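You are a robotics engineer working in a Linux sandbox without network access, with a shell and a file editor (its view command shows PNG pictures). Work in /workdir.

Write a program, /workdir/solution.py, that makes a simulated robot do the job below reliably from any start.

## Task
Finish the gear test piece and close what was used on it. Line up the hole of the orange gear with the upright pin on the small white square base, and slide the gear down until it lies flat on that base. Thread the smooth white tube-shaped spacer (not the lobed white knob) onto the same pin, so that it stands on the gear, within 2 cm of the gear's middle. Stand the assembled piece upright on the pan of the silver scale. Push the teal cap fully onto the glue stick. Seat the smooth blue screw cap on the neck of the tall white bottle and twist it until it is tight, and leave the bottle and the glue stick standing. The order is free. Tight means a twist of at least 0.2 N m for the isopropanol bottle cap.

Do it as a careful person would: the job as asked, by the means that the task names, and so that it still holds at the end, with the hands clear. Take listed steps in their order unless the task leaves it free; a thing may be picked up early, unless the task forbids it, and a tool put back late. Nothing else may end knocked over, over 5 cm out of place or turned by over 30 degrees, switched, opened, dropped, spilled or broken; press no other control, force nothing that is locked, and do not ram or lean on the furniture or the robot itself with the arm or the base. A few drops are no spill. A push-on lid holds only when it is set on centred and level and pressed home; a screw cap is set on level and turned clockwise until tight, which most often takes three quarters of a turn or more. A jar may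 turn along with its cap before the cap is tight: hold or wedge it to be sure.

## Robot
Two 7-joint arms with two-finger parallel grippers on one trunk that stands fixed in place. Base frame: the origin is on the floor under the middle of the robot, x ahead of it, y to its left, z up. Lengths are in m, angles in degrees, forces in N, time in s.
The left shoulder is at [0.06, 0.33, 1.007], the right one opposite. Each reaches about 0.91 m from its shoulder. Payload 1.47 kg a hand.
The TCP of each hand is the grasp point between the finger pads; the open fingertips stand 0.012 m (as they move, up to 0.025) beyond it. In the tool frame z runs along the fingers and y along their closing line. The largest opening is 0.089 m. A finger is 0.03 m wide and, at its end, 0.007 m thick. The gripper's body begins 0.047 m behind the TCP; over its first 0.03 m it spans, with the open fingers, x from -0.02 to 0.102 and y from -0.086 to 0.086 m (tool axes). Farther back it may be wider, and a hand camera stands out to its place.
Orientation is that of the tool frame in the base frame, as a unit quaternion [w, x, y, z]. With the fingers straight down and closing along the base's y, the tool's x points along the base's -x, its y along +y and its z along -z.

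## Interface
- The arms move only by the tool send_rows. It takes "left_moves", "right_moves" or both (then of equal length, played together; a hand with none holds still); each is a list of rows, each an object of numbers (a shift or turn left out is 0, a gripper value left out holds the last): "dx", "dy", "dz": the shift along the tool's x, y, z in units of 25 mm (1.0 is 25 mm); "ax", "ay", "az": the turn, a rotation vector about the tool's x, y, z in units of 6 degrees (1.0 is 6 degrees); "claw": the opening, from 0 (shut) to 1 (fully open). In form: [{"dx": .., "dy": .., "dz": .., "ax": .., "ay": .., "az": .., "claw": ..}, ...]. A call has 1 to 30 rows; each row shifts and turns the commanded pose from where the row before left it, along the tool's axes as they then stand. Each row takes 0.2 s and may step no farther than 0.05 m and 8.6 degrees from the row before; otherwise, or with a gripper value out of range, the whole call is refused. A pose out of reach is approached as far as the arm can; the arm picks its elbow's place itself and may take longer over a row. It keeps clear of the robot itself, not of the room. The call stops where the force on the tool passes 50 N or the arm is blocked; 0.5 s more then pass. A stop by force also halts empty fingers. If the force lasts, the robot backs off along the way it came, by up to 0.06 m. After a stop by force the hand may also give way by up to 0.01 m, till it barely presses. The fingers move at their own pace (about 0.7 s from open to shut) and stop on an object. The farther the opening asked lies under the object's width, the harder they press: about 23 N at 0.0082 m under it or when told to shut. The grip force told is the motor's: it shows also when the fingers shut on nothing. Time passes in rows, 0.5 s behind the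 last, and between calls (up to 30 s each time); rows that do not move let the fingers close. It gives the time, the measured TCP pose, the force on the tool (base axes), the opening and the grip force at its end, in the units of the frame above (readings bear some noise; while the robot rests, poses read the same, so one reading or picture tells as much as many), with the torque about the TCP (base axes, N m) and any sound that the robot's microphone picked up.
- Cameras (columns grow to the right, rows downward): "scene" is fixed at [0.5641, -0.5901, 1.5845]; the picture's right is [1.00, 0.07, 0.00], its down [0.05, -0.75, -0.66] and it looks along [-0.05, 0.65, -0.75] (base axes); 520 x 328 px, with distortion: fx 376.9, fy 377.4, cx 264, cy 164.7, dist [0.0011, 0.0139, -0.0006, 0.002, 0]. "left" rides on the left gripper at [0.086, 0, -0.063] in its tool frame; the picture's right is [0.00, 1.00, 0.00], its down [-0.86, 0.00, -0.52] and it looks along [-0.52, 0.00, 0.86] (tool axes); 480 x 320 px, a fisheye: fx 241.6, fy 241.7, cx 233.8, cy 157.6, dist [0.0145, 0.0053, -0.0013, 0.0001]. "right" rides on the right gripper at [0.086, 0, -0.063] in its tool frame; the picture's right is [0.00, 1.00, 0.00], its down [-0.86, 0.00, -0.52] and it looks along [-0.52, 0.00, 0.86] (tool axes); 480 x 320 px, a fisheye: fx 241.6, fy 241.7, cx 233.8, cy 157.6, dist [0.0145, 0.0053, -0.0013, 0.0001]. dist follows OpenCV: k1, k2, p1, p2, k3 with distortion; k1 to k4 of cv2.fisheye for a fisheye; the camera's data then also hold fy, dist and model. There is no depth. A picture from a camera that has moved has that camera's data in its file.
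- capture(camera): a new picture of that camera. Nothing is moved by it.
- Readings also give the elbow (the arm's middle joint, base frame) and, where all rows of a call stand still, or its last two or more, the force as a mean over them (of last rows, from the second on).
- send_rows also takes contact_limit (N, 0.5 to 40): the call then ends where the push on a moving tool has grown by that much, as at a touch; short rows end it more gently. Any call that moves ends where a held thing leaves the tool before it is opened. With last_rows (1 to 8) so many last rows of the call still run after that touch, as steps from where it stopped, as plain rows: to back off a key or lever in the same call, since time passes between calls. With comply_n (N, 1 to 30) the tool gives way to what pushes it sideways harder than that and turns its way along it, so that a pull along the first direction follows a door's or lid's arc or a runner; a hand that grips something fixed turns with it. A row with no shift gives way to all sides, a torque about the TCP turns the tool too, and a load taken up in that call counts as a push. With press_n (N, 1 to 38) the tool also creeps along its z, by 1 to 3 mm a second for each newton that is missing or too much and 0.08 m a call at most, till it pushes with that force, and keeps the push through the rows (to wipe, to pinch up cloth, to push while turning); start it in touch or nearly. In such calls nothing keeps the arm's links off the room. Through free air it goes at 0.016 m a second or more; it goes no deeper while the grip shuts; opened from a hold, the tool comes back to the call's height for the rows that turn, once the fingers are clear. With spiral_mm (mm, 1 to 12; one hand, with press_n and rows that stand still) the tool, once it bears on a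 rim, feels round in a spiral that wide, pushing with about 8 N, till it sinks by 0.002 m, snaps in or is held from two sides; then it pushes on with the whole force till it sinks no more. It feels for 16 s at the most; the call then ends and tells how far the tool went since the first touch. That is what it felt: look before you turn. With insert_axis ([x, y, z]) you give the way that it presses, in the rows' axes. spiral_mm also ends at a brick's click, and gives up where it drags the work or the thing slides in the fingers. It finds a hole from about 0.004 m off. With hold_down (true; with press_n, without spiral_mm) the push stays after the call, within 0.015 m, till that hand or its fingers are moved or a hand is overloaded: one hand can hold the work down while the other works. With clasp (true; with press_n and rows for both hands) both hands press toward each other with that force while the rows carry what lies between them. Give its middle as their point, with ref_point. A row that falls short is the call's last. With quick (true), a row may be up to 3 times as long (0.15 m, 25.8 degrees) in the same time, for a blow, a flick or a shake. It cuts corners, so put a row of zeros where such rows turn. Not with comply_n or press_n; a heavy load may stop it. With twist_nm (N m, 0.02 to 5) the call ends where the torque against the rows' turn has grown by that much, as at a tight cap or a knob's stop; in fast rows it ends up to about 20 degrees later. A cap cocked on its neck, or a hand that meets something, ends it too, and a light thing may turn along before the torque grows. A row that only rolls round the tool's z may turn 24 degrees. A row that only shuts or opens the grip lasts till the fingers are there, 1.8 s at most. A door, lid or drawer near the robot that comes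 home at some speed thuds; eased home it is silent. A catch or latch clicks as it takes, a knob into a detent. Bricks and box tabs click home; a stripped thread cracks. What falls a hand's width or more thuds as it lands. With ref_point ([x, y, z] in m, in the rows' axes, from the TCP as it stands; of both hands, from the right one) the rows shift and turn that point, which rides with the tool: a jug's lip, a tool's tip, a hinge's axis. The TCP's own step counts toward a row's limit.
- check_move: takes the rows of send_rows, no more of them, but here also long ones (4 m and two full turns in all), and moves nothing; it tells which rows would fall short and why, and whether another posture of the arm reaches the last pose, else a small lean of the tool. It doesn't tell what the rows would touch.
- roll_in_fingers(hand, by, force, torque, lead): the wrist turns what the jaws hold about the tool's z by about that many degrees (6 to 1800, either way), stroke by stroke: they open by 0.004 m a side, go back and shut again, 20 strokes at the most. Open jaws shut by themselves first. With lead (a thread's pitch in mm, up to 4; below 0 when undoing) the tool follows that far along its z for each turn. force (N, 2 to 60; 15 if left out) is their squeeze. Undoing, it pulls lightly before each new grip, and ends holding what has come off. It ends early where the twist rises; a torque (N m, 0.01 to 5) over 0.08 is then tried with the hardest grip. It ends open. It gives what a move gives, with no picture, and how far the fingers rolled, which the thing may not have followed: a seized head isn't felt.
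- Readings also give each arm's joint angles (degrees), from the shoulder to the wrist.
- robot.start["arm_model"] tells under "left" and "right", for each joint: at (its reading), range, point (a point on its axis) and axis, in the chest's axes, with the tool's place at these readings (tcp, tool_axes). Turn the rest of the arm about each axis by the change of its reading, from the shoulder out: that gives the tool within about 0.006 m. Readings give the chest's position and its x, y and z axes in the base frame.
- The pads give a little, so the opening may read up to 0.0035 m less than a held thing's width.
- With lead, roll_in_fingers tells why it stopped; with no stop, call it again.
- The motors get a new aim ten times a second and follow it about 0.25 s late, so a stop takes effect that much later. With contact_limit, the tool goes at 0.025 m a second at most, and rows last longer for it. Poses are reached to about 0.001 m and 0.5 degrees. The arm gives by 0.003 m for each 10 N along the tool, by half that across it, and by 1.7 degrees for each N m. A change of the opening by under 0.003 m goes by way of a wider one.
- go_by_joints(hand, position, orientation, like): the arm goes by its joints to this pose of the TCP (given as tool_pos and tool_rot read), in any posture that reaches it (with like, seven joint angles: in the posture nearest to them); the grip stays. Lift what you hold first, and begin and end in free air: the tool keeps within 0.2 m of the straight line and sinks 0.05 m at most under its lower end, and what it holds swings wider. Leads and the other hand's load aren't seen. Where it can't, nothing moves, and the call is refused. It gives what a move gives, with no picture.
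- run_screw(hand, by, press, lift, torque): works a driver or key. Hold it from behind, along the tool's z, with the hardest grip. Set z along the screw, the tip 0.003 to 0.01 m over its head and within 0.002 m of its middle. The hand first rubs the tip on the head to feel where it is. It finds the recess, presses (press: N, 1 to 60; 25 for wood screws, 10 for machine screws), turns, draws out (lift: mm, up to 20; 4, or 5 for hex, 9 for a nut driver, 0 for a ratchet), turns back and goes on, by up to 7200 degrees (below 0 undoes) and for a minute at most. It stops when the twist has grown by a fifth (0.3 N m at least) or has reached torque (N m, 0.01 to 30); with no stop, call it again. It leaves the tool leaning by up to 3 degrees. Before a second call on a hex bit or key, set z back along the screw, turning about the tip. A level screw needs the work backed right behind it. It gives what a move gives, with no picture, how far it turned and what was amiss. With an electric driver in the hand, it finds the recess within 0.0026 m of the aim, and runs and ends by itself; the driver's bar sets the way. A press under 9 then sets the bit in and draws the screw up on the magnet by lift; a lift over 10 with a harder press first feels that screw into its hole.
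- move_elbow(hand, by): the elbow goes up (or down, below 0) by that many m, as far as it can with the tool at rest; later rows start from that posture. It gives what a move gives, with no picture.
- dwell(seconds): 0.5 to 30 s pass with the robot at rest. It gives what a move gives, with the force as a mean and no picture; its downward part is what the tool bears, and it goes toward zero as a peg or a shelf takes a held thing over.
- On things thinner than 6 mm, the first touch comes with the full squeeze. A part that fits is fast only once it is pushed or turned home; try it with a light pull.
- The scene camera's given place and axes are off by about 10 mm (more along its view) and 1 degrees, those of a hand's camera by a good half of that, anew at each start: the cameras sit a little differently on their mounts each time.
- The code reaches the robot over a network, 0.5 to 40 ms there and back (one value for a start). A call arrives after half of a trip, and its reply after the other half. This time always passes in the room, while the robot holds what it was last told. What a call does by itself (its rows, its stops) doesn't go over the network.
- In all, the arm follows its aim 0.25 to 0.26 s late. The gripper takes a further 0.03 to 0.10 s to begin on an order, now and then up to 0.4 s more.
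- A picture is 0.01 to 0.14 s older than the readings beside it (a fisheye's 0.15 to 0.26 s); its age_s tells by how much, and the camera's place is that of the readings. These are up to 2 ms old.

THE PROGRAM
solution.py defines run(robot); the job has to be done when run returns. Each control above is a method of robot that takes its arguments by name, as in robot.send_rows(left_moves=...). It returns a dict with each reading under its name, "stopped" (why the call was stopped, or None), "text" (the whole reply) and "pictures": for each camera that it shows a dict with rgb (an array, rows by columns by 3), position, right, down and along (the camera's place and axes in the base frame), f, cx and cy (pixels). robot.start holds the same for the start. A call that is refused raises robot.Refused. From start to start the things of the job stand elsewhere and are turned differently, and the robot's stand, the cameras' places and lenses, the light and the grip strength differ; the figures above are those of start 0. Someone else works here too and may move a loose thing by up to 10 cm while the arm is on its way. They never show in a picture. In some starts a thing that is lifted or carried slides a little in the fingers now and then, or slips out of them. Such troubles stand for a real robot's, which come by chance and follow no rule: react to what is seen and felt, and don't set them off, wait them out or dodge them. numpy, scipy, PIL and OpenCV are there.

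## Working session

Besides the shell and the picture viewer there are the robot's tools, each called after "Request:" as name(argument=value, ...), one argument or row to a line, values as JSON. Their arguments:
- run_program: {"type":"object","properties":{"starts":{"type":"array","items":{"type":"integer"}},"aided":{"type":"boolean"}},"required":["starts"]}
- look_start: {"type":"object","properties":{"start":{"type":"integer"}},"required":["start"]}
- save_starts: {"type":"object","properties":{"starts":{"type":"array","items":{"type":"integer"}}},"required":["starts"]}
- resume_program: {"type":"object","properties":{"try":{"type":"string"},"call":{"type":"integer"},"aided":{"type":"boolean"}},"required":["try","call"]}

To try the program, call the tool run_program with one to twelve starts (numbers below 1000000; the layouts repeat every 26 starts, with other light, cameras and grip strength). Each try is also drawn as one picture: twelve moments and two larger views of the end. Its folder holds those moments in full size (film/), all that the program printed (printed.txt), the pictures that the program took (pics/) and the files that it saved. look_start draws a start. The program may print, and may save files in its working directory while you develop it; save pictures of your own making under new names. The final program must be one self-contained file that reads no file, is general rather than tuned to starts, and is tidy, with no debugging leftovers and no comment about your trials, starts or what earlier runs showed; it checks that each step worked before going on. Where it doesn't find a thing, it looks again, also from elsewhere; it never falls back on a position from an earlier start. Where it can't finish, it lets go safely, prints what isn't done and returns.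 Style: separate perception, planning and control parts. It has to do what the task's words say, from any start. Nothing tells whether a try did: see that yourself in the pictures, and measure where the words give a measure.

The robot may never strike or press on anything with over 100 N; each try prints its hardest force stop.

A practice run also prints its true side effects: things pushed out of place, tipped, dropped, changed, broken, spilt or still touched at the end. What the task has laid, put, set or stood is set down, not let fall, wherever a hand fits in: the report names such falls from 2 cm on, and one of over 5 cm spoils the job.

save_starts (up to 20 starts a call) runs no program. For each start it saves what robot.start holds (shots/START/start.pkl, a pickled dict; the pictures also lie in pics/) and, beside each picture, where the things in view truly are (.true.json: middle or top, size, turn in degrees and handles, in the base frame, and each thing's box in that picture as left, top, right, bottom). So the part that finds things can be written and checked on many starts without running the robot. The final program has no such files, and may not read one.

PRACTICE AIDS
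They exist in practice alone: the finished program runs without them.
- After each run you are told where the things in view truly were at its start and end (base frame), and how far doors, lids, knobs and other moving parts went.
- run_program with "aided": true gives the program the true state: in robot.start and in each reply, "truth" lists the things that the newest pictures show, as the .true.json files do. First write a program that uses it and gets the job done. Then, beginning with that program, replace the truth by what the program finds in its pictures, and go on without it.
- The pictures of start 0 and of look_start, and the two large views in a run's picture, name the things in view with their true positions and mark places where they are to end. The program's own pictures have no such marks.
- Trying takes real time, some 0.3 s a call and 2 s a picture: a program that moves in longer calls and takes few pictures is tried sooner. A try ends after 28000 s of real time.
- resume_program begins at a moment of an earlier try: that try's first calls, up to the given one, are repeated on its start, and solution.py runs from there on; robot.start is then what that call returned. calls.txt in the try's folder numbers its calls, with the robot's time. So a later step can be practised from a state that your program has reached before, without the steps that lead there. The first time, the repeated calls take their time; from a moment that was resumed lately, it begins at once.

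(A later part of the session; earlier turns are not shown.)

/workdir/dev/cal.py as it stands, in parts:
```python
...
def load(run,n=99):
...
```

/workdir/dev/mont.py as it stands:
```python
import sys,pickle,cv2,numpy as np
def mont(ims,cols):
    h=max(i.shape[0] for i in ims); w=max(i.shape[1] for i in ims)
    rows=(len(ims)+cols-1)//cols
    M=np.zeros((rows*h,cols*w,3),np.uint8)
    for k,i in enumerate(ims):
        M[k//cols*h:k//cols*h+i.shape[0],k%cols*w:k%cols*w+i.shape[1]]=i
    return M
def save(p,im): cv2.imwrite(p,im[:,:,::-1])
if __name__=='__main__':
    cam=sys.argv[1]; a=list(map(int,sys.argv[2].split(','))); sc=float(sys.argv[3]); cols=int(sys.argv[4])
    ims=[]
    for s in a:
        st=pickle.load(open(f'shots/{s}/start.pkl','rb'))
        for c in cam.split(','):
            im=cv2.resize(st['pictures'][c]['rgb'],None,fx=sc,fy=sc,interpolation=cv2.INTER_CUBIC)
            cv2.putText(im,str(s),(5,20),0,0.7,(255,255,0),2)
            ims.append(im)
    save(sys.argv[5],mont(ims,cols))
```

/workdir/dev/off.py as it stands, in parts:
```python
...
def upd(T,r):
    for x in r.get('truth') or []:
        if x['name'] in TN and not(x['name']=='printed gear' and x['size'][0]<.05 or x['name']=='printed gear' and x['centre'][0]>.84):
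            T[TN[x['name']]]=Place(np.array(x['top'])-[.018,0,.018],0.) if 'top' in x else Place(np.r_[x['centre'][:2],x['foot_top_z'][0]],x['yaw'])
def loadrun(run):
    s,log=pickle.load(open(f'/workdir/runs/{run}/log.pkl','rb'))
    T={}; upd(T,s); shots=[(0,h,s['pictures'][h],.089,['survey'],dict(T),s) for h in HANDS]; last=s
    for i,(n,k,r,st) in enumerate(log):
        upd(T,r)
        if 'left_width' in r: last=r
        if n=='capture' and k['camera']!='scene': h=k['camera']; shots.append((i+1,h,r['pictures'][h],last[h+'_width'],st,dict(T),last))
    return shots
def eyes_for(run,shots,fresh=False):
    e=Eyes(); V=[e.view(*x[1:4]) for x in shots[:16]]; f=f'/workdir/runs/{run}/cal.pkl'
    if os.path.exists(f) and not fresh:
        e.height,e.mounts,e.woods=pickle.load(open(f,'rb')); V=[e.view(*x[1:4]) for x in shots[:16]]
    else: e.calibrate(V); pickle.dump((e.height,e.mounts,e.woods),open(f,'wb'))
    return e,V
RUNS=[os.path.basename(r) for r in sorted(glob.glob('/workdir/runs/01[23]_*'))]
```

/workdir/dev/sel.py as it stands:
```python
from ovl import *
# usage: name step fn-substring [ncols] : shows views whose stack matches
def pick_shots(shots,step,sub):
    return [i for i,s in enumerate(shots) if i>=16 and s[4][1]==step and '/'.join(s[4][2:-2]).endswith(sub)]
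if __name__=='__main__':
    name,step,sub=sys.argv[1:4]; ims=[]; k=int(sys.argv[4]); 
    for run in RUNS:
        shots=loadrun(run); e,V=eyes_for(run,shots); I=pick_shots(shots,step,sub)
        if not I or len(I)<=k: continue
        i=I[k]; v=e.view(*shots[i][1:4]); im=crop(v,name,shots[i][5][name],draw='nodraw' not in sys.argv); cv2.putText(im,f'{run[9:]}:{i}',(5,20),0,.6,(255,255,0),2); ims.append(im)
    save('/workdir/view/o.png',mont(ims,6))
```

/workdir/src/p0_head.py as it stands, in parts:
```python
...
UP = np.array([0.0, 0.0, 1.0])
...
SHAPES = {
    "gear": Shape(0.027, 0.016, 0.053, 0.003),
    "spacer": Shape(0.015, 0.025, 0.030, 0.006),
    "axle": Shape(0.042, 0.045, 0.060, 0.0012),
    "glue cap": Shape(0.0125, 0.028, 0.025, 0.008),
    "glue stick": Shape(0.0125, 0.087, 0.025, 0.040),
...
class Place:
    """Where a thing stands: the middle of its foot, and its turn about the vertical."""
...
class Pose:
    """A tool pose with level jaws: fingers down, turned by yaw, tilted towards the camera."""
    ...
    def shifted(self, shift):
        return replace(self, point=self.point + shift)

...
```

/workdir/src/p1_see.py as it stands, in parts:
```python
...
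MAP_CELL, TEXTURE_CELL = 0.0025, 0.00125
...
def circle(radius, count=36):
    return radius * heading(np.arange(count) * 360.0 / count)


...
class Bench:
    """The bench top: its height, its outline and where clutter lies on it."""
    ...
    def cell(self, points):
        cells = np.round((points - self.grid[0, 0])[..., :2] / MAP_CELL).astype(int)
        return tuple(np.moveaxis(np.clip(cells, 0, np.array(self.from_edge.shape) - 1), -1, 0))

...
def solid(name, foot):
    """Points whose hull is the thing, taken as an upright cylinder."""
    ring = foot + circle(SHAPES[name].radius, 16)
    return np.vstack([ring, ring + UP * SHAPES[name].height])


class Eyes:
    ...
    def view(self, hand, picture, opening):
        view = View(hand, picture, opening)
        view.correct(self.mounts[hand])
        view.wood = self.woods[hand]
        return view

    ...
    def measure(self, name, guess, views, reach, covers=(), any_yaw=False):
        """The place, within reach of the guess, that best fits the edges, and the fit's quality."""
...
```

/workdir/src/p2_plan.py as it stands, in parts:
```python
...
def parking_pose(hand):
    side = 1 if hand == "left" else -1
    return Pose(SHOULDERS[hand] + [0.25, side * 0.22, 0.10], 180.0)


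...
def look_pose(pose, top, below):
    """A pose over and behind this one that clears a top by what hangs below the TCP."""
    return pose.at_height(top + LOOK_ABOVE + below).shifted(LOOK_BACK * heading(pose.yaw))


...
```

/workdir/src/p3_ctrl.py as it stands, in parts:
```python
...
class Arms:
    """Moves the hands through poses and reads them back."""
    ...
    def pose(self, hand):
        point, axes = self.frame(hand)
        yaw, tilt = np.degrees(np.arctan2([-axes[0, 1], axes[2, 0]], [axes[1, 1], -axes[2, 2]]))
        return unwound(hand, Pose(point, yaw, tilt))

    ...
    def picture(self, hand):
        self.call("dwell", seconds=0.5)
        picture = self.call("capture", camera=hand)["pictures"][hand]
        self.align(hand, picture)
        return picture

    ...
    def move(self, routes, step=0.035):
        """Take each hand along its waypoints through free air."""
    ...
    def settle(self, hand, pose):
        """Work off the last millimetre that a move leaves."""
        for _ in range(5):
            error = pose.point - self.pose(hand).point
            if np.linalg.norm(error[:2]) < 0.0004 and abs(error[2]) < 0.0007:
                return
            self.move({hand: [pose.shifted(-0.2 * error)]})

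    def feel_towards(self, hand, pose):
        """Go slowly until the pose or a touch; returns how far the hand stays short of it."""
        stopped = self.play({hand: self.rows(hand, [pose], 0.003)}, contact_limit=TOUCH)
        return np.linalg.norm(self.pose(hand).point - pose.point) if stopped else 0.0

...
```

```bash
cd /workdir/runs; sed -n '/weigh_piece.*pick\/feel/,$p' 013_start21/notes.txt | cut -c1-220 | head -36; echo; sed -n '/weigh_piece.*pick\/feel/,$p' 013_start1/notes.txt | cut -c1-220 | head -22; cd ../dev; python - <<'E'
from off import *
for run in ('013_start21','013_start1','013_start7'):
    s,log=pickle.load(open(f'../runs/{run}/log.pkl','rb')); last=None
    for i,(n,k,r,st) in enumerate(log):
        nm='printed spacer' if run.endswith('7') else 'printed test axle'
        for x in r.get('truth') or []:
            if x['name']==nm and (x['centre'],x['tilt'])!=last: last=(x['centre'],x['tilt']); print(run,i+1,n,st[1:3],x['centre'],x['tilt'],x['foot_top_z'])
E
```

```text
113 send_rows run/weigh_piece/fetch/relocate/pick/feel_towards {'contact_limit': 4.0} | l t123.3 [0.5987, 0.2882, 0.7838] F[-0.2, 0.5, -0.2] Tz-0.02 w0.078 j7 6.4  
114 send_rows run/weigh_piece/fetch/relocate/pick/settle/move  | l t124.2 [0.5991, 0.289, 0.783] F[-0.1, 0.1, 0.5] Tz0.02 w0.078 j7 5.9  
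115 send_rows run/weigh_piece/fetch/relocate/pick/settle/move  | l t125.2 [0.5999, 0.2883, 0.7829] F[-0.9, 0.3, -0.5] Tz-0.03 w0.078 j7 6.0  
116 send_rows run/weigh_piece/fetch/relocate/pick/set_opening  | l t126.8 [0.6, 0.2876, 0.7833] F[0.4, -0.4, 0.9] Tz0.01 w0.06 j7 6.1  
118 capture run/weigh_piece/fetch/relocate/pick/view/picture {'camera': 'left'}
119 send_rows run/weigh_piece/fetch/relocate/put_aside/travel/move  | l t132.7 [0.5397, 0.1522, 0.7972] F[-0.8, 0.1, -0.6] Tz-0.01 w0.06 j7 122.1  
120 send_rows run/weigh_piece/fetch/relocate/put_aside/set_down/move  | l t133.8 [0.5403, 0.1504, 0.7945] F[0.6, -0.5, 0.4] Tz-0.01 w0.06 j7 122.6  
121 send_rows run/weigh_piece/fetch/relocate/put_aside/set_down/feel_towards {'contact_limit': 4.0} | l t135.4 [0.5396, 0.1504, 0.7866] F[-0.8, 0.1, 0.7] Tz0.04 w0.06 j7 121.8  stopped in row 5 (left hand): the force on 
122 send_rows run/weigh_piece/fetch/relocate/put_aside/set_down/release/set_opening  | l t136.3 [0.5396, 0.1504, 0.7867] F[1.1, -0.2, 0.3] Tz-0.02 w0.078 j7 121.8  
123 send_rows run/weigh_piece/fetch/relocate/put_aside/set_down/release/rise  | l t137.9 [0.54, 0.15, 0.8487] F[-0.1, -0.3, 0.4] Tz0.0 w0.078 j7 126.6  
124 send_rows run/weigh_piece/fetch/pick/park/travel/move  | l t142.4 [0.308, 0.5522, 1.1054] F[-0.4, 0.4, -0.4] Tz0.02 w0.078 j7 7.1  
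125 send_rows run/weigh_piece/fetch/pick/set_opening  | r t143.4 [0.3087, -0.5491, 1.1032] F[-0.6, -0.8, 1.0] Tz-0.04 w0.078 j7 -11.8  
126 send_rows run/weigh_piece/fetch/pick/approach/travel/move  | r t149.1 [0.5579, 0.1141, 0.8562] F[-0.6, -0.2, 0.1] Tz0.0 w0.078 j7 -97.8  
128 capture run/weigh_piece/fetch/pick/approach/observe/view/picture {'camera': 'right'}
129 send_rows run/weigh_piece/fetch/pick/move  | r t151.5 [0.5393, 0.1505, 0.8411] F[-0.1, -0.4, -0.1] Tz0.02 w0.078 j7 -94.1  
131 capture run/weigh_piece/fetch/pick/observe/view/picture {'camera': 'right'}
132 send_rows run/weigh_piece/fetch/pick/feel_towards {'contact_limit': 4.0} | r t157.3 [0.5395, 0.1508, 0.7839] F[0.0, 0.3, -0.3] Tz-0.02 w0.078 j7 -96.8  
133 send_rows run/weigh_piece/fetch/pick/settle/move  | r t158.2 [0.5403, 0.1501, 0.7841] F[-0.1, -0.4, -0.6] Tz0.0 w0.078 j7 -97.1  
134 send_rows run/weigh_piece/fetch/pick/settle/move  | r t159.2 [0.5402, 0.1505, 0.7843] F[0.0, 0.3, -0.2] Tz0.0 w0.078 j7 -96.6  
135 send_rows run/weigh_piece/fetch/pick/settle/move  | r t160.1 [0.5402, 0.1505, 0.7844] F[0.4, 0.1, 0.1] Tz0.06 w0.078 j7 -96.6  
136 send_rows run/weigh_piece/fetch/pick/settle/move  | r t161.1 [0.5388, 0.1502, 0.7846] F[0.2, 0.5, 0.3] Tz0.0 w0.078 j7 -96.7  
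137 send_rows run/weigh_piece/fetch/pick/settle/move  | r t162.0 [0.5396, 0.1505, 0.784] F[0.3, -0.1, 0.1] Tz0.05 w0.078 j7 -96.7  
138 send_rows run/weigh_piece/fetch/pick/set_opening  | r t163.6 [0.5399, 0.1502, 0.7842] F[-0.5, 0.7, 0.8] Tz0.0 w0.0602 j7 -96.8  
140 capture run/weigh_piece/fetch/pick/view/picture {'camera': 'right'}
141 send_rows run/weigh_piece/travel/move  | r t166.8 [0.5549, 0.0353, 0.836] F[0.6, -0.9, -0.3] Tz0.01 w0.0002 j7 -82.5  stopped in row 8 (right hand): the held thing left the tool; the commanded pose is now the measure
142 send_rows run/recover/rise  | l t167.9 [0.3085, 0.5516, 1.1363] F[-0.3, 0.5, -0.2] Tz-0.01 w0.078 j7 5.8  
144 capture run/recover/view/picture {'camera': 'right'}
145 send_rows run/recover/release/set_opening  | r t170.3 [0.5553, 0.0358, 0.8365] F[0.6, -1.0, -0.3] Tz0.0 w0.0775 j7 -82.8  
146 send_rows run/recover/release/rise  | r t171.7 [0.5543, 0.036, 0.8952] F[0.1, 0.6, 0.6] Tz0.0 w0.0775 j7 -79.4  
148 capture run/recover/view/picture {'camera': 'right'}
149 capture run/recover/search {'camera': 'scene'}
150 capture run/recover/search {'camera': 'scene'}
151 capture run/recover/search {'camera': 'scene'}
152 send_rows run/recover/rise  | r t174.0 [0.5562, 0.0356, 0.9249] F[0.0, 0.2, -0.5] Tz-0.02 w0.0775 j7 -77.6  
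153 send_rows run/weigh_piece/fetch/pick/park/travel/move  | l t175.6 [0.3091, 0.5512, 1.1076] F[-0.1, -1.3, 0.1] Tz0.02 w0.078 j7 7.1  
154 send_rows run/weigh_piece/fetch/pick/set_opening  | r t176.3 [0.5561, 0.0357, 0.9246] F[-1.0, 0.6, 0.3] Tz-0.03 w0.0775 j7 -77.6  

111 send_rows run/weigh_piece/fetch/pick/feel_towards {'contact_limit': 4.0} | r t124.8 [0.5747, -0.0238, 0.7847] F[0.4, -0.4, 0.3] Tz0.02 w0.078 j7 37.2  
112 send_rows run/weigh_piece/fetch/pick/settle/move  | r t125.8 [0.5766, -0.0231, 0.7847] F[0.2, 0.9, 0.6] Tz0.02 w0.078 j7 37.6  
113 send_rows run/weigh_piece/fetch/pick/settle/move  | r t126.7 [0.5777, -0.0228, 0.7846] F[0.7, -0.2, 0.7] Tz0.0 w0.078 j7 37.6  
114 send_rows run/weigh_piece/fetch/pick/settle/move  | r t127.6 [0.5769, -0.0244, 0.7843] F[-0.3, -0.4, 0.6] Tz-0.01 w0.078 j7 37.5  
115 send_rows run/weigh_piece/fetch/pick/settle/move  | r t128.6 [0.577, -0.022, 0.7858] F[1.1, -0.6, 0.4] Tz-0.02 w0.078 j7 37.1  
116 send_rows run/weigh_piece/fetch/pick/settle/move  | r t129.5 [0.5774, -0.0227, 0.7844] F[0.8, -0.1, 0.5] Tz0.0 w0.078 j7 37.7  
117 send_rows run/weigh_piece/fetch/pick/set_opening  | r t131.1 [0.5773, -0.0226, 0.7844] F[-0.5, 0.1, -0.6] Tz0.01 w0.0603 j7 37.7  
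119 capture run/weigh_piece/fetch/pick/view/picture {'camera': 'right'}
120 send_rows run/weigh_piece/travel/move  | r t134.5 [0.7403, -0.1015, 0.818] F[0.6, 0.1, 2.2] Tz0.0 w0.0506 j7 5.3  
122 capture run/weigh_piece/view/picture {'camera': 'right'}
123 send_rows run/weigh_piece/set_down/move  | r t136.7 [0.7394, -0.1003, 0.818] F[0.4, -1.3, 6.7] Tz0.02 w0.0506 j7 5.5  
124 send_rows run/weigh_piece/set_down/feel_towards {'contact_limit': 4.0} | r t137.7 [0.7394, -0.0998, 0.8181] F[-0.5, 1.2, 2.1] Tz-0.04 w0.0506 j7 4.7  stopped in row 2 (right hand): the force on the tool changed by as
125 send_rows run/recover/rise  | l t138.9 [0.3091, 0.5545, 1.1354] F[-0.8, -0.1, -0.1] Tz0.03 w0.0702 j7 -22.7  
127 capture run/recover/view/picture {'camera': 'right'}
128 send_rows run/recover/release/set_opening  | r t141.0 [0.7394, -0.0998, 0.8182] F[0.7, -0.2, 0.5] Tz-0.04 w0.0781 j7 4.7  
129 send_rows run/recover/release/rise  | r t142.5 [0.738, -0.1003, 0.877] F[-0.5, 0.6, 0.0] Tz0.04 w0.0781 j7 4.0  
131 capture run/recover/view/picture {'camera': 'right'}
132 capture run/recover/search {'camera': 'scene'}
133 capture run/recover/search {'camera': 'scene'}
134 capture run/recover/search {'camera': 'scene'}
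135 send_rows run/recover/rise  | r t144.8 [0.7394, -0.0999, 0.9081] F[0.0, 0.3, -0.6] Tz0.02 w0.0781 j7 3.8  
136 send_rows run/recover/rise  | l t145.9 [0.3117, 0.5541, 1.1648] F[0.3, -0.3, 0.0] Tz0.02 w0.0702 j7 -23.8  
013_start21 1 send_rows ['survey', 'move'] [0.599, 0.287, 0.782] 0 [0.76, 0.805]
013_start21 67 send_rows ['thread_on_pin', 'feel_towards'] [0.6, 0.287, 0.782] 0 [0.76, 0.805]
013_start21 116 send_rows ['weigh_piece', 'fetch'] [0.6, 0.288, 0.782] 0 [0.76, 0.805]
013_start21 119 send_rows ['weigh_piece', 'fetch'] [0.54, 0.152, 0.793] 0 [0.771, 0.816]
013_start21 120 send_rows ['weigh_piece', 'fetch'] [0.541, 0.15, 0.791] 0 [0.768, 0.814]
013_start21 121 send_rows ['weigh_piece', 'fetch'] [0.54, 0.15, 0.783] 0 [0.76, 0.805]
013_start21 122 send_rows ['weigh_piece', 'fetch'] [0.54, 0.15, 0.782] 0 [0.76, 0.805]
013_start21 138 send_rows ['weigh_piece', 'fetch'] [0.54, 0.15, 0.783] 0 [0.76, 0.805]
013_start21 141 send_rows ['weigh_piece', 'travel'] [0.543, 0.125, 0.782] 0 [0.76, 0.805]
013_start21 164 send_rows ['weigh_piece', 'fetch'] [0.543, 0.126, 0.782] 0 [0.76, 0.805]
013_start21 167 send_rows ['weigh_piece', 'travel'] [0.79, -0.148, 0.782] 0 [0.76, 0.805]
013_start21 170 send_rows ['weigh_piece', 'set_down'] [0.793, -0.148, 0.783] 0 [0.76, 0.805]
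013_start21 171 send_rows ['weigh_piece', 'set_down'] [0.794, -0.148, 0.782] 0 [0.76, 0.805]
013_start1 1 send_rows ['survey', 'move'] [0.578, -0.022, 0.782] 0 [0.76, 0.805]
013_start1 62 send_rows ['thread_on_pin', 'feel_towards'] [0.578, -0.023, 0.782] 0 [0.76, 0.805]
013_start1 117 send_rows ['weigh_piece', 'fetch'] [0.578, -0.022, 0.782] 0 [0.76, 0.805]
013_start1 120 send_rows ['weigh_piece', 'travel'] [0.73, -0.106, 0.8] 0 [0.778, 0.823]
013_start1 123 send_rows ['weigh_piece', 'set_down'] [0.729, -0.106, 0.8] 0 [0.778, 0.823]
013_start1 124 send_rows ['weigh_piece', 'set_down'] [0.73, -0.105, 0.8] 0 [0.778, 0.823]
013_start7 1 send_rows ['survey', 'move'] [0.601, 0.244, 0.772] 0 [0.76, 0.785]
013_start7 81 send_rows ['thread_on_pin', 'fetch'] [0.602, 0.244, 0.773] 0 [0.76, 0.785]
013_start7 84 send_rows ['thread_on_pin', 'line_up'] [0.576, 0.236, 0.772] 0 [0.76, 0.785]
013_start7 108 send_rows ['thread_on_pin', 'fetch'] [0.575, 0.237, 0.773] 0 [0.76, 0.785]
013_start7 109 dwell ['thread_on_pin', 'fetch'] [0.574, 0.237, 0.773] 0 [0.76, 0.785]
013_start7 111 send_rows ['thread_on_pin', 'line_up'] [0.465, 0.194, 0.853] 0 [0.841, 0.866]
013_start7 114 send_rows ['thread_on_pin', 'line_up'] [0.418, 0.169, 0.854] 0 [0.841, 0.866]
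013_start7 117 send_rows ['thread_on_pin', 'line_up'] [0.501, 0.179, 0.822] 0 [0.809, 0.834]
013_start7 118 send_rows ['thread_on_pin', 'line_up'] [0.503, 0.18, 0.823] 0 [0.81, 0.835]
013_start7 120 send_rows ['thread_on_pin', 'line_up'] [0.502, 0.18, 0.824] 0 [0.811, 0.836]
013_start7 121 send_rows ['thread_on_pin', 'line_up'] [0.502, 0.181, 0.823] 0 [0.81, 0.836]
013_start7 122 send_rows ['thread_on_pin', 'line_up'] [0.503, 0.18, 0.823] 0 [0.81, 0.835]
013_start7 125 send_rows ['thread_on_pin', 'feel_towards'] [0.504, 0.18, 0.797] 0 [0.784, 0.809]
013_start7 126 send_rows ['thread_on_pin', 'release'] [0.504, 0.18, 0.796] 0 [0.784, 0.809]
013_start7 142 send_rows ['weigh_piece', 'fetch'] [0.502, 0.18, 0.796] 0 [0.784, 0.809]
013_start7 145 send_rows ['weigh_piece', 'travel'] [0.792, -0.049, 0.828] 0 [0.815, 0.84]
013_start7 148 send_rows ['weigh_piece', 'set_down'] [0.791, -0.051, 0.826] 0 [0.814, 0.839]
013_start7 149 send_rows ['weigh_piece', 'set_down'] [0.791, -0.051, 0.814] 0 [0.802, 0.827]
```

```bash
cd /workdir/dev; python - <<'E'
from off import *
for run in RUNS:
    s,log=pickle.load(open(f'../runs/{run}/log.pkl','rb')); T={}; upd(T,s); o={'cap_glue_stick':'','cap_bottle':''}; z0=None
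    for i,(n,k,r,st) in enumerate(log):
        upd(T,r)
        if n=='send_rows' and len(st)>2 and st[1] in o and st[2] in('feel_towards','press','tighten') and st[-1]!='settle' and st[-1]!='move':
            h='left' if 'left_moves' in k else 'right'; p,c=('glue cap','glue stick') if 'glue' in st[1] else ('bottle cap','bottle')
            d=(T[p].foot-T[c].foot)*1e3
            o[st[1]]+=f" [{st[-1][:4]}{k.get('press_n','')} z{r[h+'_tool_pos'][2]*1e3%100:.1f} F{r[h+'_force'][2]:.0f} d{d[0]:.0f},{d[1]:.0f},{d[2]:.0f}{' snap' if r.get('heard') else ''}]"
    print(run,o['cap_glue_stick']); print('    ',o['cap_bottle'])
E
sed -n '/cap_bottle\/feel/,$p' ../runs/013_start2/notes.txt | cut -c1-330 | head -24
```

```text
012_start0  [feel z63.2 F0 d-1,0,70] [pres5.0 z62.6 F5 d0,0,69] [pres11.0 z61.5 F10 d0,0,68 snap]
      [feel z61.2 F0 d0,0,173] [tigh6.0 z59.4 F6 d0,0,172] [set_ z59.3 F-1 d0,0,172] [set_ z59.5 F-0 d0,-1,172] [tigh6.0 z58.1 F-1 d0,0,171] [set_ z58.1 F-1 d0,0,171] [set_ z58.1 F1 d0,0,171] [tigh6.0 z58.1 F-0 d0,0,171]
012_start5  [feel z81.0 F-0 d-2,-2,87] [feel z73.6 F-0 d0,0,79] [pres5.0 z63.2 F5 d1,-1,69] [pres11.0 z62.3 F11 d0,0,68 snap]
      [feel z59.4 F1 d0,0,173] [tigh6.0 z57.9 F6 d0,0,172] [set_ z57.6 F0 d0,0,172] [set_ z57.7 F-1 d0,0,172] [tigh6.0 z56.5 F0 d1,0,171] [set_ z56.5 F-1 d0,0,171] [set_ z56.8 F0 d0,-1,171] [tigh6.0 z56.8 F-0 d0,0,171]
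013_start1 
     
013_start2  [feel z63.7 F3 d1,0,70] [pres5.0 z63.5 F4 d0,0,69] [pres11.0 z62.4 F10 d0,0,68 snap]
      [feel z60.0 F0 d0,0,173] [tigh6.0 z58.5 F6 d0,0,172] [set_ z58.4 F-0 d0,0,172] [set_ z58.6 F1 d0,0,172] [tigh6.0 z57.3 F-0 d0,0,171]
013_start21 
     
013_start24  [feel z60.3 F3 d0,0,69] [pres5.0 z60.1 F6 d1,0,69] [pres11.0 z59.1 F10 d0,0,68 snap]
      [feel z65.6 F-0 d1,1,183] [feel z56.1 F1 d0,0,173] [tigh6.0 z54.2 F6 d0,0,172] [set_ z54.3 F1 d0,0,172] [set_ z54.5 F0 d0,0,172] [tigh6.0 z53.4 F0 d0,0,171] [set_ z53.5 F0 d0,0,171] [set_ z52.9 F0 d0,0,171] [tigh6.0 z52.9 F-0 d0,0,171]
013_start3  [feel z62.9 F3 d1,0,70] [pres5.0 z62.8 F5 d1,0,69] [pres11.0 z61.7 F10 d0,0,68 snap]
      [feel z61.1 F-0 d0,1,173] [tigh6.0 z59.4 F6 d0,-1,172] [set_ z59.4 F0 d0,0,172] [set_ z60.3 F-0 d0,0,172] [tigh6.0 z59.0 F1 d0,0,171] [set_ z58.9 F-0 d0,-1,171] [set_ z59.8 F1 d0,0,171] [tigh6.0 z59.7 F0 d0,0,171]
013_start4  [feel z62.8 F1 d0,0,70] [pres5.0 z62.7 F4 d1,0,69] [pres11.0 z61.4 F12 d0,0,68 snap]
      [feel z70.0 F0 d0,0,183] [feel z60.4 F0 d0,0,173] [tigh6.0 z58.9 F6 d1,1,172] [set_ z58.6 F-0 d0,0,172] [set_ z58.5 F-0 d0,0,172] [tigh6.0 z57.3 F0 d0,0,171] [set_ z57.3 F-0 d0,0,171] [set_ z57.3 F-0 d0,0,171] [tigh6.0 z57.2 F1 d0,0,171]
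013_start6  [feel z73.9 F1 d1,-1,80] [pres5.0 z73.7 F6 d1,-1,80] [pres11.0 z73.8 F11 d1,-1,80] [feel z64.2 F1 d1,0,70] [pres5.0 z63.7 F6 d1,0,70] [pres11.0 z62.4 F11 d0,0,68 snap]
      [feel z69.8 F1 d0,1,183] [feel z70.0 F0 d0,1,183] [feel z60.2 F3 d0,0,173] [tigh6.0 z58.6 F6 d0,0,172] [set_ z58.5 F-0 d0,0,172] [set_ z58.3 F1 d0,-1,172] [tigh6.0 z56.9 F-0 d0,0,171] [set_ z56.9 F-1 d0,0,171] [set_ z57.5 F-1 d0,0,171] [tigh6.0 z57.5 F0 d0,0,171]
013_start7  [feel z63.8 F1 d0,-1,70] [pres5.0 z63.7 F5 d0,-1,69] [pres11.0 z62.3 F13 d0,0,68 snap]
      [feel z60.7 F0 d0,0,173] [tigh6.0 z59.0 F5 d0,0,172] [set_ z59.0 F-0 d0,0,172] [set_ z58.8 F0 d0,0,172] [tigh6.0 z57.8 F0 d-1,0,171] [set_ z57.8 F-0 d0,0,171] [set_ z57.8 F1 d0,0,171] [tigh6.0 z57.8 F-1 d0,0,171] [set_ z57.8 F0 d0,0,171] [set_ z58.1 F2 d0,0,171] [tigh6.0 z58.1 F0 d0,0,171] [set_ z57.9 F1 d0,0,171] [set_ z58.3 F0 d0,0,171] [tigh6.0 z58.3 F0 d0,0,170] [set_ z58.2 F-0 d0,0,171] [set_ z58.5 F0 d0,0,171] [tigh6.0 z58.7 F1 d0,0,171]
013_start8  [feel z73.0 F0 d0,0,79] [pres5.0 z62.9 F4 d1,0,69] [pres11.0 z61.8 F12 d0,0,68 snap]
      [feel z60.1 F1 d-1,0,173] [tigh6.0 z58.5 F5 d0,1,172] [set_ z58.6 F0 d0,0,172] [set_ z59.6 F1 d0,0,172] [tigh6.0 z58.5 F-0 d0,1,171] [set_ z58.5 F1 d0,1,171] [set_ z58.8 F-0 d0,0,171] [tigh6.0 z58.8 F1 d0,0,171]
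013_start9  [feel z73.7 F0 d0,0,80] [pres5.0 z63.4 F5 d0,0,69] [pres11.0 z62.2 F11 d0,0,68 snap]
      [feel z60.3 F1 d0,0,173] [tigh6.0 z58.7 F6 d1,0,172] [set_ z58.7 F0 d0,0,172] [set_ z58.6 F0 d1,0,172] [tigh6.0 z57.5 F1 d1,1,171] [set_ z57.5 F0 d1,0,171] [set_ z58.3 F0 d0,0,171] [tigh6.0 z58.3 F0 d0,0,171]
199 send_rows run/cap_bottle/feel_towards {'contact_limit': 4.0} | r t240.2 [0.5169, -0.1226, 0.96] F[0.3, -0.2, 0.1] Tz0.05 w0.0337 j7 6.5  stopped in row 7 (right hand): the force on the tool changed by as much as was asked; the commanded pose now lies on the row's line, as far along as the tool got
200 send_rows run/cap_bottle/tighten {'press_n': 6.0, 'twist_nm': 0.32} | r t245.0 [0.5176, -0.1218, 0.9585] F[-1.2, -0.4, 5.7] Tz0.05 w0.0337 j7 146.7  
201 send_rows run/cap_bottle/tighten/set_opening  | r t246.3 [0.5175, -0.122, 0.9584] F[-0.4, -0.6, -0.1] Tz-0.01 w0.0464 j7 146.6  
202 send_rows run/cap_bottle/tighten/move  | r t252.9 [0.5174, -0.1217, 0.9552] F[0.0, -0.6, 0.0] Tz-0.02 w0.0464 j7 -66.2  
203 send_rows run/cap_bottle/tighten/move  | r t255.0 [0.5169, -0.1228, 0.9551] F[-0.1, 0.2, -0.7] Tz0.01 w0.0464 j7 -117.5  
204 send_rows run/cap_bottle/tighten/settle/move  | r t255.9 [0.5169, -0.1227, 0.9576] F[0.2, 0.3, 0.5] Tz0.01 w0.0464 j7 -117.5  
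205 send_rows run/cap_bottle/tighten/settle/move  | r t256.9 [0.517, -0.1224, 0.9586] F[0.0, 0.3, 0.4] Tz-0.02 w0.0464 j7 -117.0  
206 send_rows run/cap_bottle/tighten/set_opening  | r t258.5 [0.5171, -0.1223, 0.9586] F[0.7, -0.6, 0.6] Tz-0.02 w0.0332 j7 -117.0  
207 send_rows run/cap_bottle/tighten {'press_n': 6.0, 'twist_nm': 0.32} | r t264.4 [0.5176, -0.1224, 0.9573] F[-0.4, -0.1, -0.3] Tz-0.21 w0.0332 j7 4.1  stopped in row 25 (right hand): the torque grew by the amount asked; the commanded pose is now the measured one
208 dwell run/cap_bottle/tighten/twist {'seconds': 0.5}[[-0.04, 0.01, 0.27], [0.0, 0.02, -0.26]]
209 dwell run/cap_bottle/tighten/twist {'seconds': 0.5}[[-0.02, -0.02, 0.25], [-0.05, 0.01, -0.26]]
210 dwell run/cap_bottle/tighten/twist {'seconds': 0.5}[[-0.01, 0.0, 0.26], [0.01, 0.03, -0.28]]
211 dwell run/cap_bottle/tighten/twist {'seconds': 0.5}[[0.01, -0.03, 0.26], [-0.02, 0.0, -0.25]]
212 send_rows run/cap_bottle/release/set_opening  | r t269.5 [0.5176, -0.1221, 0.9573] F[0.6, 0.0, 0.6] Tz-0.01 w0.0524 j7 3.6  
213 send_rows run/cap_bottle/release/rise  | r t270.6 [0.5177, -0.1223, 0.9817] F[-0.2, -1.0, 0.6] Tz-0.05 w0.0524 j7 3.3  
214 send_rows run/cap_bottle/free_bottle/set_opening  | l t271.6 [0.5171, -0.1118, 0.8657] F[0.8, 0.2, 0.4] Tz0.01 w0.089 j7 44.4  
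215 send_rows run/cap_bottle/free_bottle/move  | l t278.1 [0.3596, 0.4143, 1.0812] F[-0.5, -0.4, 0.3] Tz0.03 w0.089 j7 9.9  
216 send_rows run/cap_bottle/free_bottle/move  | l t280.0 [0.3112, 0.5512, 1.1076] F[-0.8, 0.1, -0.1] Tz0.02 w0.089 j7 -24.1  
217 send_rows run/cap_bottle/confirm/move  | r t281.2 [0.4807, -0.1373, 1.0025] F[-0.5, -0.2, -0.9] Tz-0.02 w0.0524 j7 1.2  
219 capture run/cap_bottle/confirm/observe/view/picture {'camera': 'right'}
220 send_rows run/park/travel/move  | r t286.2 [0.3095, -0.5503, 1.1082] F[-0.5, -0.8, -0.6] Tz0.01 w0.0524 j7 -31.5  
```

```bash
cd /workdir; cat > dev/e7.py <<'E'
def run(robot):
    a=Arms(robot)
    for hand,x,y,yaw in (('left',.42,.25,170),('left',.56,.36,100),('left',.5,.12,250),('right',.45,-.2,190),('right',.55,-.1,120),('right',.36,-.3,240)):
        if hand=='right': a.move({'left':[parking_pose('left')]})
        else: a.move({'right':[parking_pose('right')]})
        g=Pose(np.array([x,y,1.0]),yaw)
        def e(): return ((a.pose(hand).point-g.point)[:2]*1e3).round(1)
        for mode in ('settle','steps','steps2'):
            a.move({hand:[look_pose(g,1.0,0.)]}); a.picture(hand); o=[]
            if mode=='settle':
                a.move({hand:[g.shifted(UP*.035),g.shifted(UP*.005)]},step=.015); o.append(e()); a.settle(hand,g.shifted(UP*.005)); o.append(e())
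            else:
                a.move({hand:[g.shifted(UP*.035),g.shifted(UP*.02)]},step=.015); o.append(e())
                for h in (.015,.01,.005):
                    if mode=='steps': a.move({hand:[g.shifted(UP*h)]},step=.003)
                    else: a.feel_towards(hand,g.shifted(UP*h))
                    o.append(e())
            for h in (0,-.008): a.feel_towards(hand,g.shifted(UP*h)); o.append(e())
            print(hand,mode,*o)
E
cat src/p0_head.py src/p1_see.py src/p2_plan.py src/p3_ctrl.py dev/e7.py > solution.py
cd dev; cat > t4.py <<'E'
from sel import *
ims=[]
for run in RUNS:
    shots=loadrun(run); e,V=eyes_for(run,shots); o=run
    T={n:Place(p.foot+UP*(e.height-.76),p.yaw) for n,p in shots[15][5].items()}
    b=Bench(e.height,V,T); im=np.dstack([(b.from_clutter==0)*255,(b.from_edge>0)*90,(b.from_edge>0)*90]).astype(np.uint8)
    for n,p in T.items(): c=b.cell(p.foot); cv2.circle(im,(int(c[1]),int(c[0])),int(SHAPES[n].radius/MAP_CELL),(255,255,0),1)
    ims.append(im[:240,40:500])
    for i,s in enumerate(shots):
        if i<16: continue
        T=s[5]; st=s[4][1:-2]; name=None
        if st==['weigh_piece']: name='scale'
        elif st[-1]=='line_up' and shots[min(i+1,len(shots)-1)][4][1:-2]!=st: name={'thread_on_pin':'axle','cap_glue_stick':'glue stick','cap_bottle':'bottle'}[st[0]]
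        if name:
            v=e.view(*s[1:4]); cov=[solid(n,T[n].foot) for n in T if n not in(name,'scale') and T[n].foot[2]>T[name].foot[2]+.004]
            p,q=e.measure(name,Place(T[name].foot+UP*(e.height-.76),T[name].yaw),[v],.008,cov)
            prev=e.view(*shots[i-2][1:4]); p0,_=e.measure(name,Place(T[name].foot+UP*(e.height-.76),T[name].yaw),[prev],.008,[solid(n,shots[i-2][5][n].foot) for n in T if n not in(name,'scale') and shots[i-2][5][n].foot[2]>T[name].foot[2]+.004])
            o+=f" {name[:2]} {q:.2f} {((p.foot-(T[name] if name=='scale' else p0).foot)@v.tool_axes*1e3)[:2].round(1)}"
    print(o,flush=True)
save('/workdir/view/o.png',mont(ims,4))
E
OMP_NUM_THREADS=1 python t4.py
```

```text
012_start0 ax 0.89 [ 7.  -8.5] ax 0.87 [ 6.8 -8.9] sc 1.00 [-0.4  0.7] sc 1.00 [-0.3  0.9] gl 0.21 [ 7.1 -8.5] bo 1.00 [ 7.3 -7.5]
012_start5 ax 1.00 [ 9.7 -5. ] ax 1.00 [ -5.6 -10.9] sc 0.89 [-0.2  0.5] sc 0.90 [-0.2 -0. ] gl 0.56 [-0.2 -0.3] gl 0.52 [-0.3 -0.3] bo 0.97 [ 7.9 -6.1]
013_start1 ax 0.97 [-0.2 -0. ] ax 0.91 [-0.2  0. ] sc 1.00 [0.4 1.3]
013_start2 ax 1.00 [0.2 0.2] ax 1.00 [0.1 0.1] sc 0.89 [0.1 1.8] sc 1.00 [0.2 1.6] gl 0.43 [ 0.6 -0.6] bo 1.00 [ 9.2 -4. ]
013_start21 ax 1.00 [0.1 0.1] ax 1.00 [-0.1 -0.4] sc 0.66 [1.7 1.2]
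013_start24 ax 1.00 [-0.  0.] ax 0.84 [ 0.2 -0.2] sc 0.60 [31.7  6.2] sc 0.88 [-0.   1.1] gl 0.42 [ 0.2 -0.2] bo 0.00 [ 9.9 -1.2] bo 0.00 [ 9.9 -1.2]
013_start3 ax 1.00 [-0.2  0. ] ax 1.00 [-0.1  0.1] sc 0.99 [-0.3  0.2] sc 1.00 [-0.2  0.1] gl 0.66 [ 0.8 -0.5] bo 0.96 [  2.1 -11.6]
013_start4 ax 1.00 [-0.3 -0.6] ax 1.00 [ 0.2 -0.4] sc 1.00 [-0.7  0.9] sc 0.98 [-0.8  0.9] gl 0.40 [ 0.2 -0.1] bo 1.00 [10.2 -1.8] bo 1.00 [ 9.1 -2.4]
013_start6 ax 1.00 [-0.1 -0.1] ax 1.00 [-0.1  0.1] sc 0.90 [-1.2  1.7] sc 1.00 [-0.9  1.8] gl 0.48 [ 0.1 -0.2] gl 0.44 [ 0.2 -0.4] bo 1.00 [9.2 0.2] bo 1.00 [9.3 0.3] bo 1.00 [9.2 0. ]
013_start7 ax 0.98 [ 5.6 -9.4] ax 1.00 [-0.4 -0.1] sc 0.95 [-0.   0.8] sc 0.99 [0.1 0.8] gl 0.19 [4.4 3.1] bo 1.00 [10.  -2.3]
013_start8 ax 1.00 [0.  0.5] ax 0.98 [-0.3  0.2] sc 1.00 [-0.6  1.3] sc 1.00 [-0.7  1.2] gl 0.36 [-0.2 -0.4] bo 1.00 [ 8.6 -3.7]
013_start9 ax 0.99 [-0.4 -0.4] ax 0.99 [-0.3 -0.2] sc 0.92 [-0.5  1. ] sc 1.00 [-0.3  0.8] gl 0.18 [4.4 5.2] bo 0.00 [ 8.6 -3.2]
```

Request:
run_program(
  starts=[0],
  aided=true,
)

```text
start 0: the program ran to its end; ended at 195 s after 162 calls; force stops 0; side effects: none; picture: runs/014_start0/film.png
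truly, at the start (base frame, m): printed gear middle [0.572, 0.132, 0.768], turned 91.0 degrees; test axle foot top [0.624, -0.076, 0.767], turned -74.0 degrees; printed spacer middle [0.447, 0.176, 0.772], turned 162.0 degrees; printed test axle middle [0.624, -0.076, 0.782], turned -74.0 degrees; kitchen scale pan top [0.808, -0.1, 0.778], turned -90.0 degrees; glue stick middle [0.413, 0.102, 0.803], turned 135.0 degrees; isopropanol bottle middle [0.587, -0.285, 0.851], turned 164.0 degrees; glue stick cap middle [0.5, 0.28, 0.774], turned -90.0 degrees; isopropanol bottle cap middle [0.55, -0.2, 0.768], turned -90.0 degrees
truly, at the end (base frame, m): printed gear middle [0.572, 0.132, 0.768], turned 91.0 degrees; test axle foot top [0.624, -0.076, 0.767], turned -74.0 degrees; printed spacer middle [0.447, 0.176, 0.772], turned 162.0 degrees; printed test axle middle [0.624, -0.076, 0.782], turned -74.0 degrees; kitchen scale pan top [0.808, -0.1, 0.778], turned -90.0 degrees; glue stick middle [0.413, 0.102, 0.803], turned 135.0 degrees; isopropanol bottle middle [0.587, -0.285, 0.851], turned 164.0 degrees; isopropanol bottle cap middle [0.55, -0.2, 0.768], turned -90.0 degrees; printed knob middle [0.71, -0.23, 0.772], turned 12.0 degrees; kitchen scale tare button middle [0.704, -0.155, 0.779], slid to -0.0 (shut 0.0, open 0.002)
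truly, parts that move: kitchen scale tare button slides from 0 (shut) to 2 (open) mm: -0 at the start, -0 to -0 on the way, -0 at the end
left settle [-0.2  0. ] [-0.2  0. ] [ 0.  -0.2] [ 0.1 -0.2]
left steps [0.8 0.7] [-0.7 -0.7] [0.2 0.4] [0.4 0.2] [-0.2 -0.5] [ 0.1 -0.6]
left steps2 [-0.5  1.6] [0.4 0.6] [0.3 0.6] [-0.3 -0.1] [-0.1 -1.1] [-0.4  1.3]
left settle [0.7 1.3] [0.1 0.3] [-0.9 -0.6] [0.5 0.2]
left steps [ 0.2 -0.2] [ 0.1 -0.1] [ 1.2 -1.1] [-0.8  1. ] [-0.2 -0.1] [ 0.2 -1.1]
left steps2 [-0.7  1.2] [-0.4 -0. ] [ 0.8 -1.2] [0.8 0.2] [-0.6  0.2] [ 0.1 -1. ]
left settle [-0.9 -0.5] [ 0.  -0.4] [ 0.  -0.3] [0.7 0.1]
left steps [ 0.5 -0.7] [0.3 0.2] [-0.4  0.4] [0.1 0.1] [0.4 0.2] [ 0.1 -0. ]
left steps2 [1.7 0. ] [-0.6  0.2] [0.4 0.2] [ 0.3 -0.6] [-0.8  0. ] [0.6 0. ]
right settle [ 0.8 -1. ] [-0.3  0.1] [-0.3  0.1] [-0.1  0.2]
right steps [-0.1  1.2] [0.9 0.4] [-0.4  0.2] [-0.3 -0.2] [ 0.2 -0.1] [-0.1  0.7]
right steps2 [-1.5 -0.7] [-0.6  1. ] [-0.4 -0. ] [ 0.1 -0. ] [0.1 0.1] [-0.2  0.7]
right settle [0.9 0.7] [-0.8  0.2] [0.4 0.5] [-0.1  0.2]
right steps [-0.8  0.7] [ 0.2 -0.1] [-0.4 -0. ] [ 0.4 -1. ] [0.2 0.8] [-0.5 -0.1]
right steps2 [-1.7  0.4] [1.  0.6] [-0.1  0.2] [-0.1  0.3] [0.5 0.1] [ 0.7 -1. ]
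right settle [0.6 0.8] [-0.1 -0.2] [-0.5  0.3] [-0.2  0.3]
right steps [0.7 0.1] [-0.2 -0.7] [-0.2 -0.7] [ 0.8 -0.4] [-0.3  0.5] [ 0.2 -0.8]
right steps2 [-0.6 -1. ] [-0.4 -0.7] [ 0.3 -0.1] [-0.7  0.3] [0.3 0.2] [-0.  -0.1]
```

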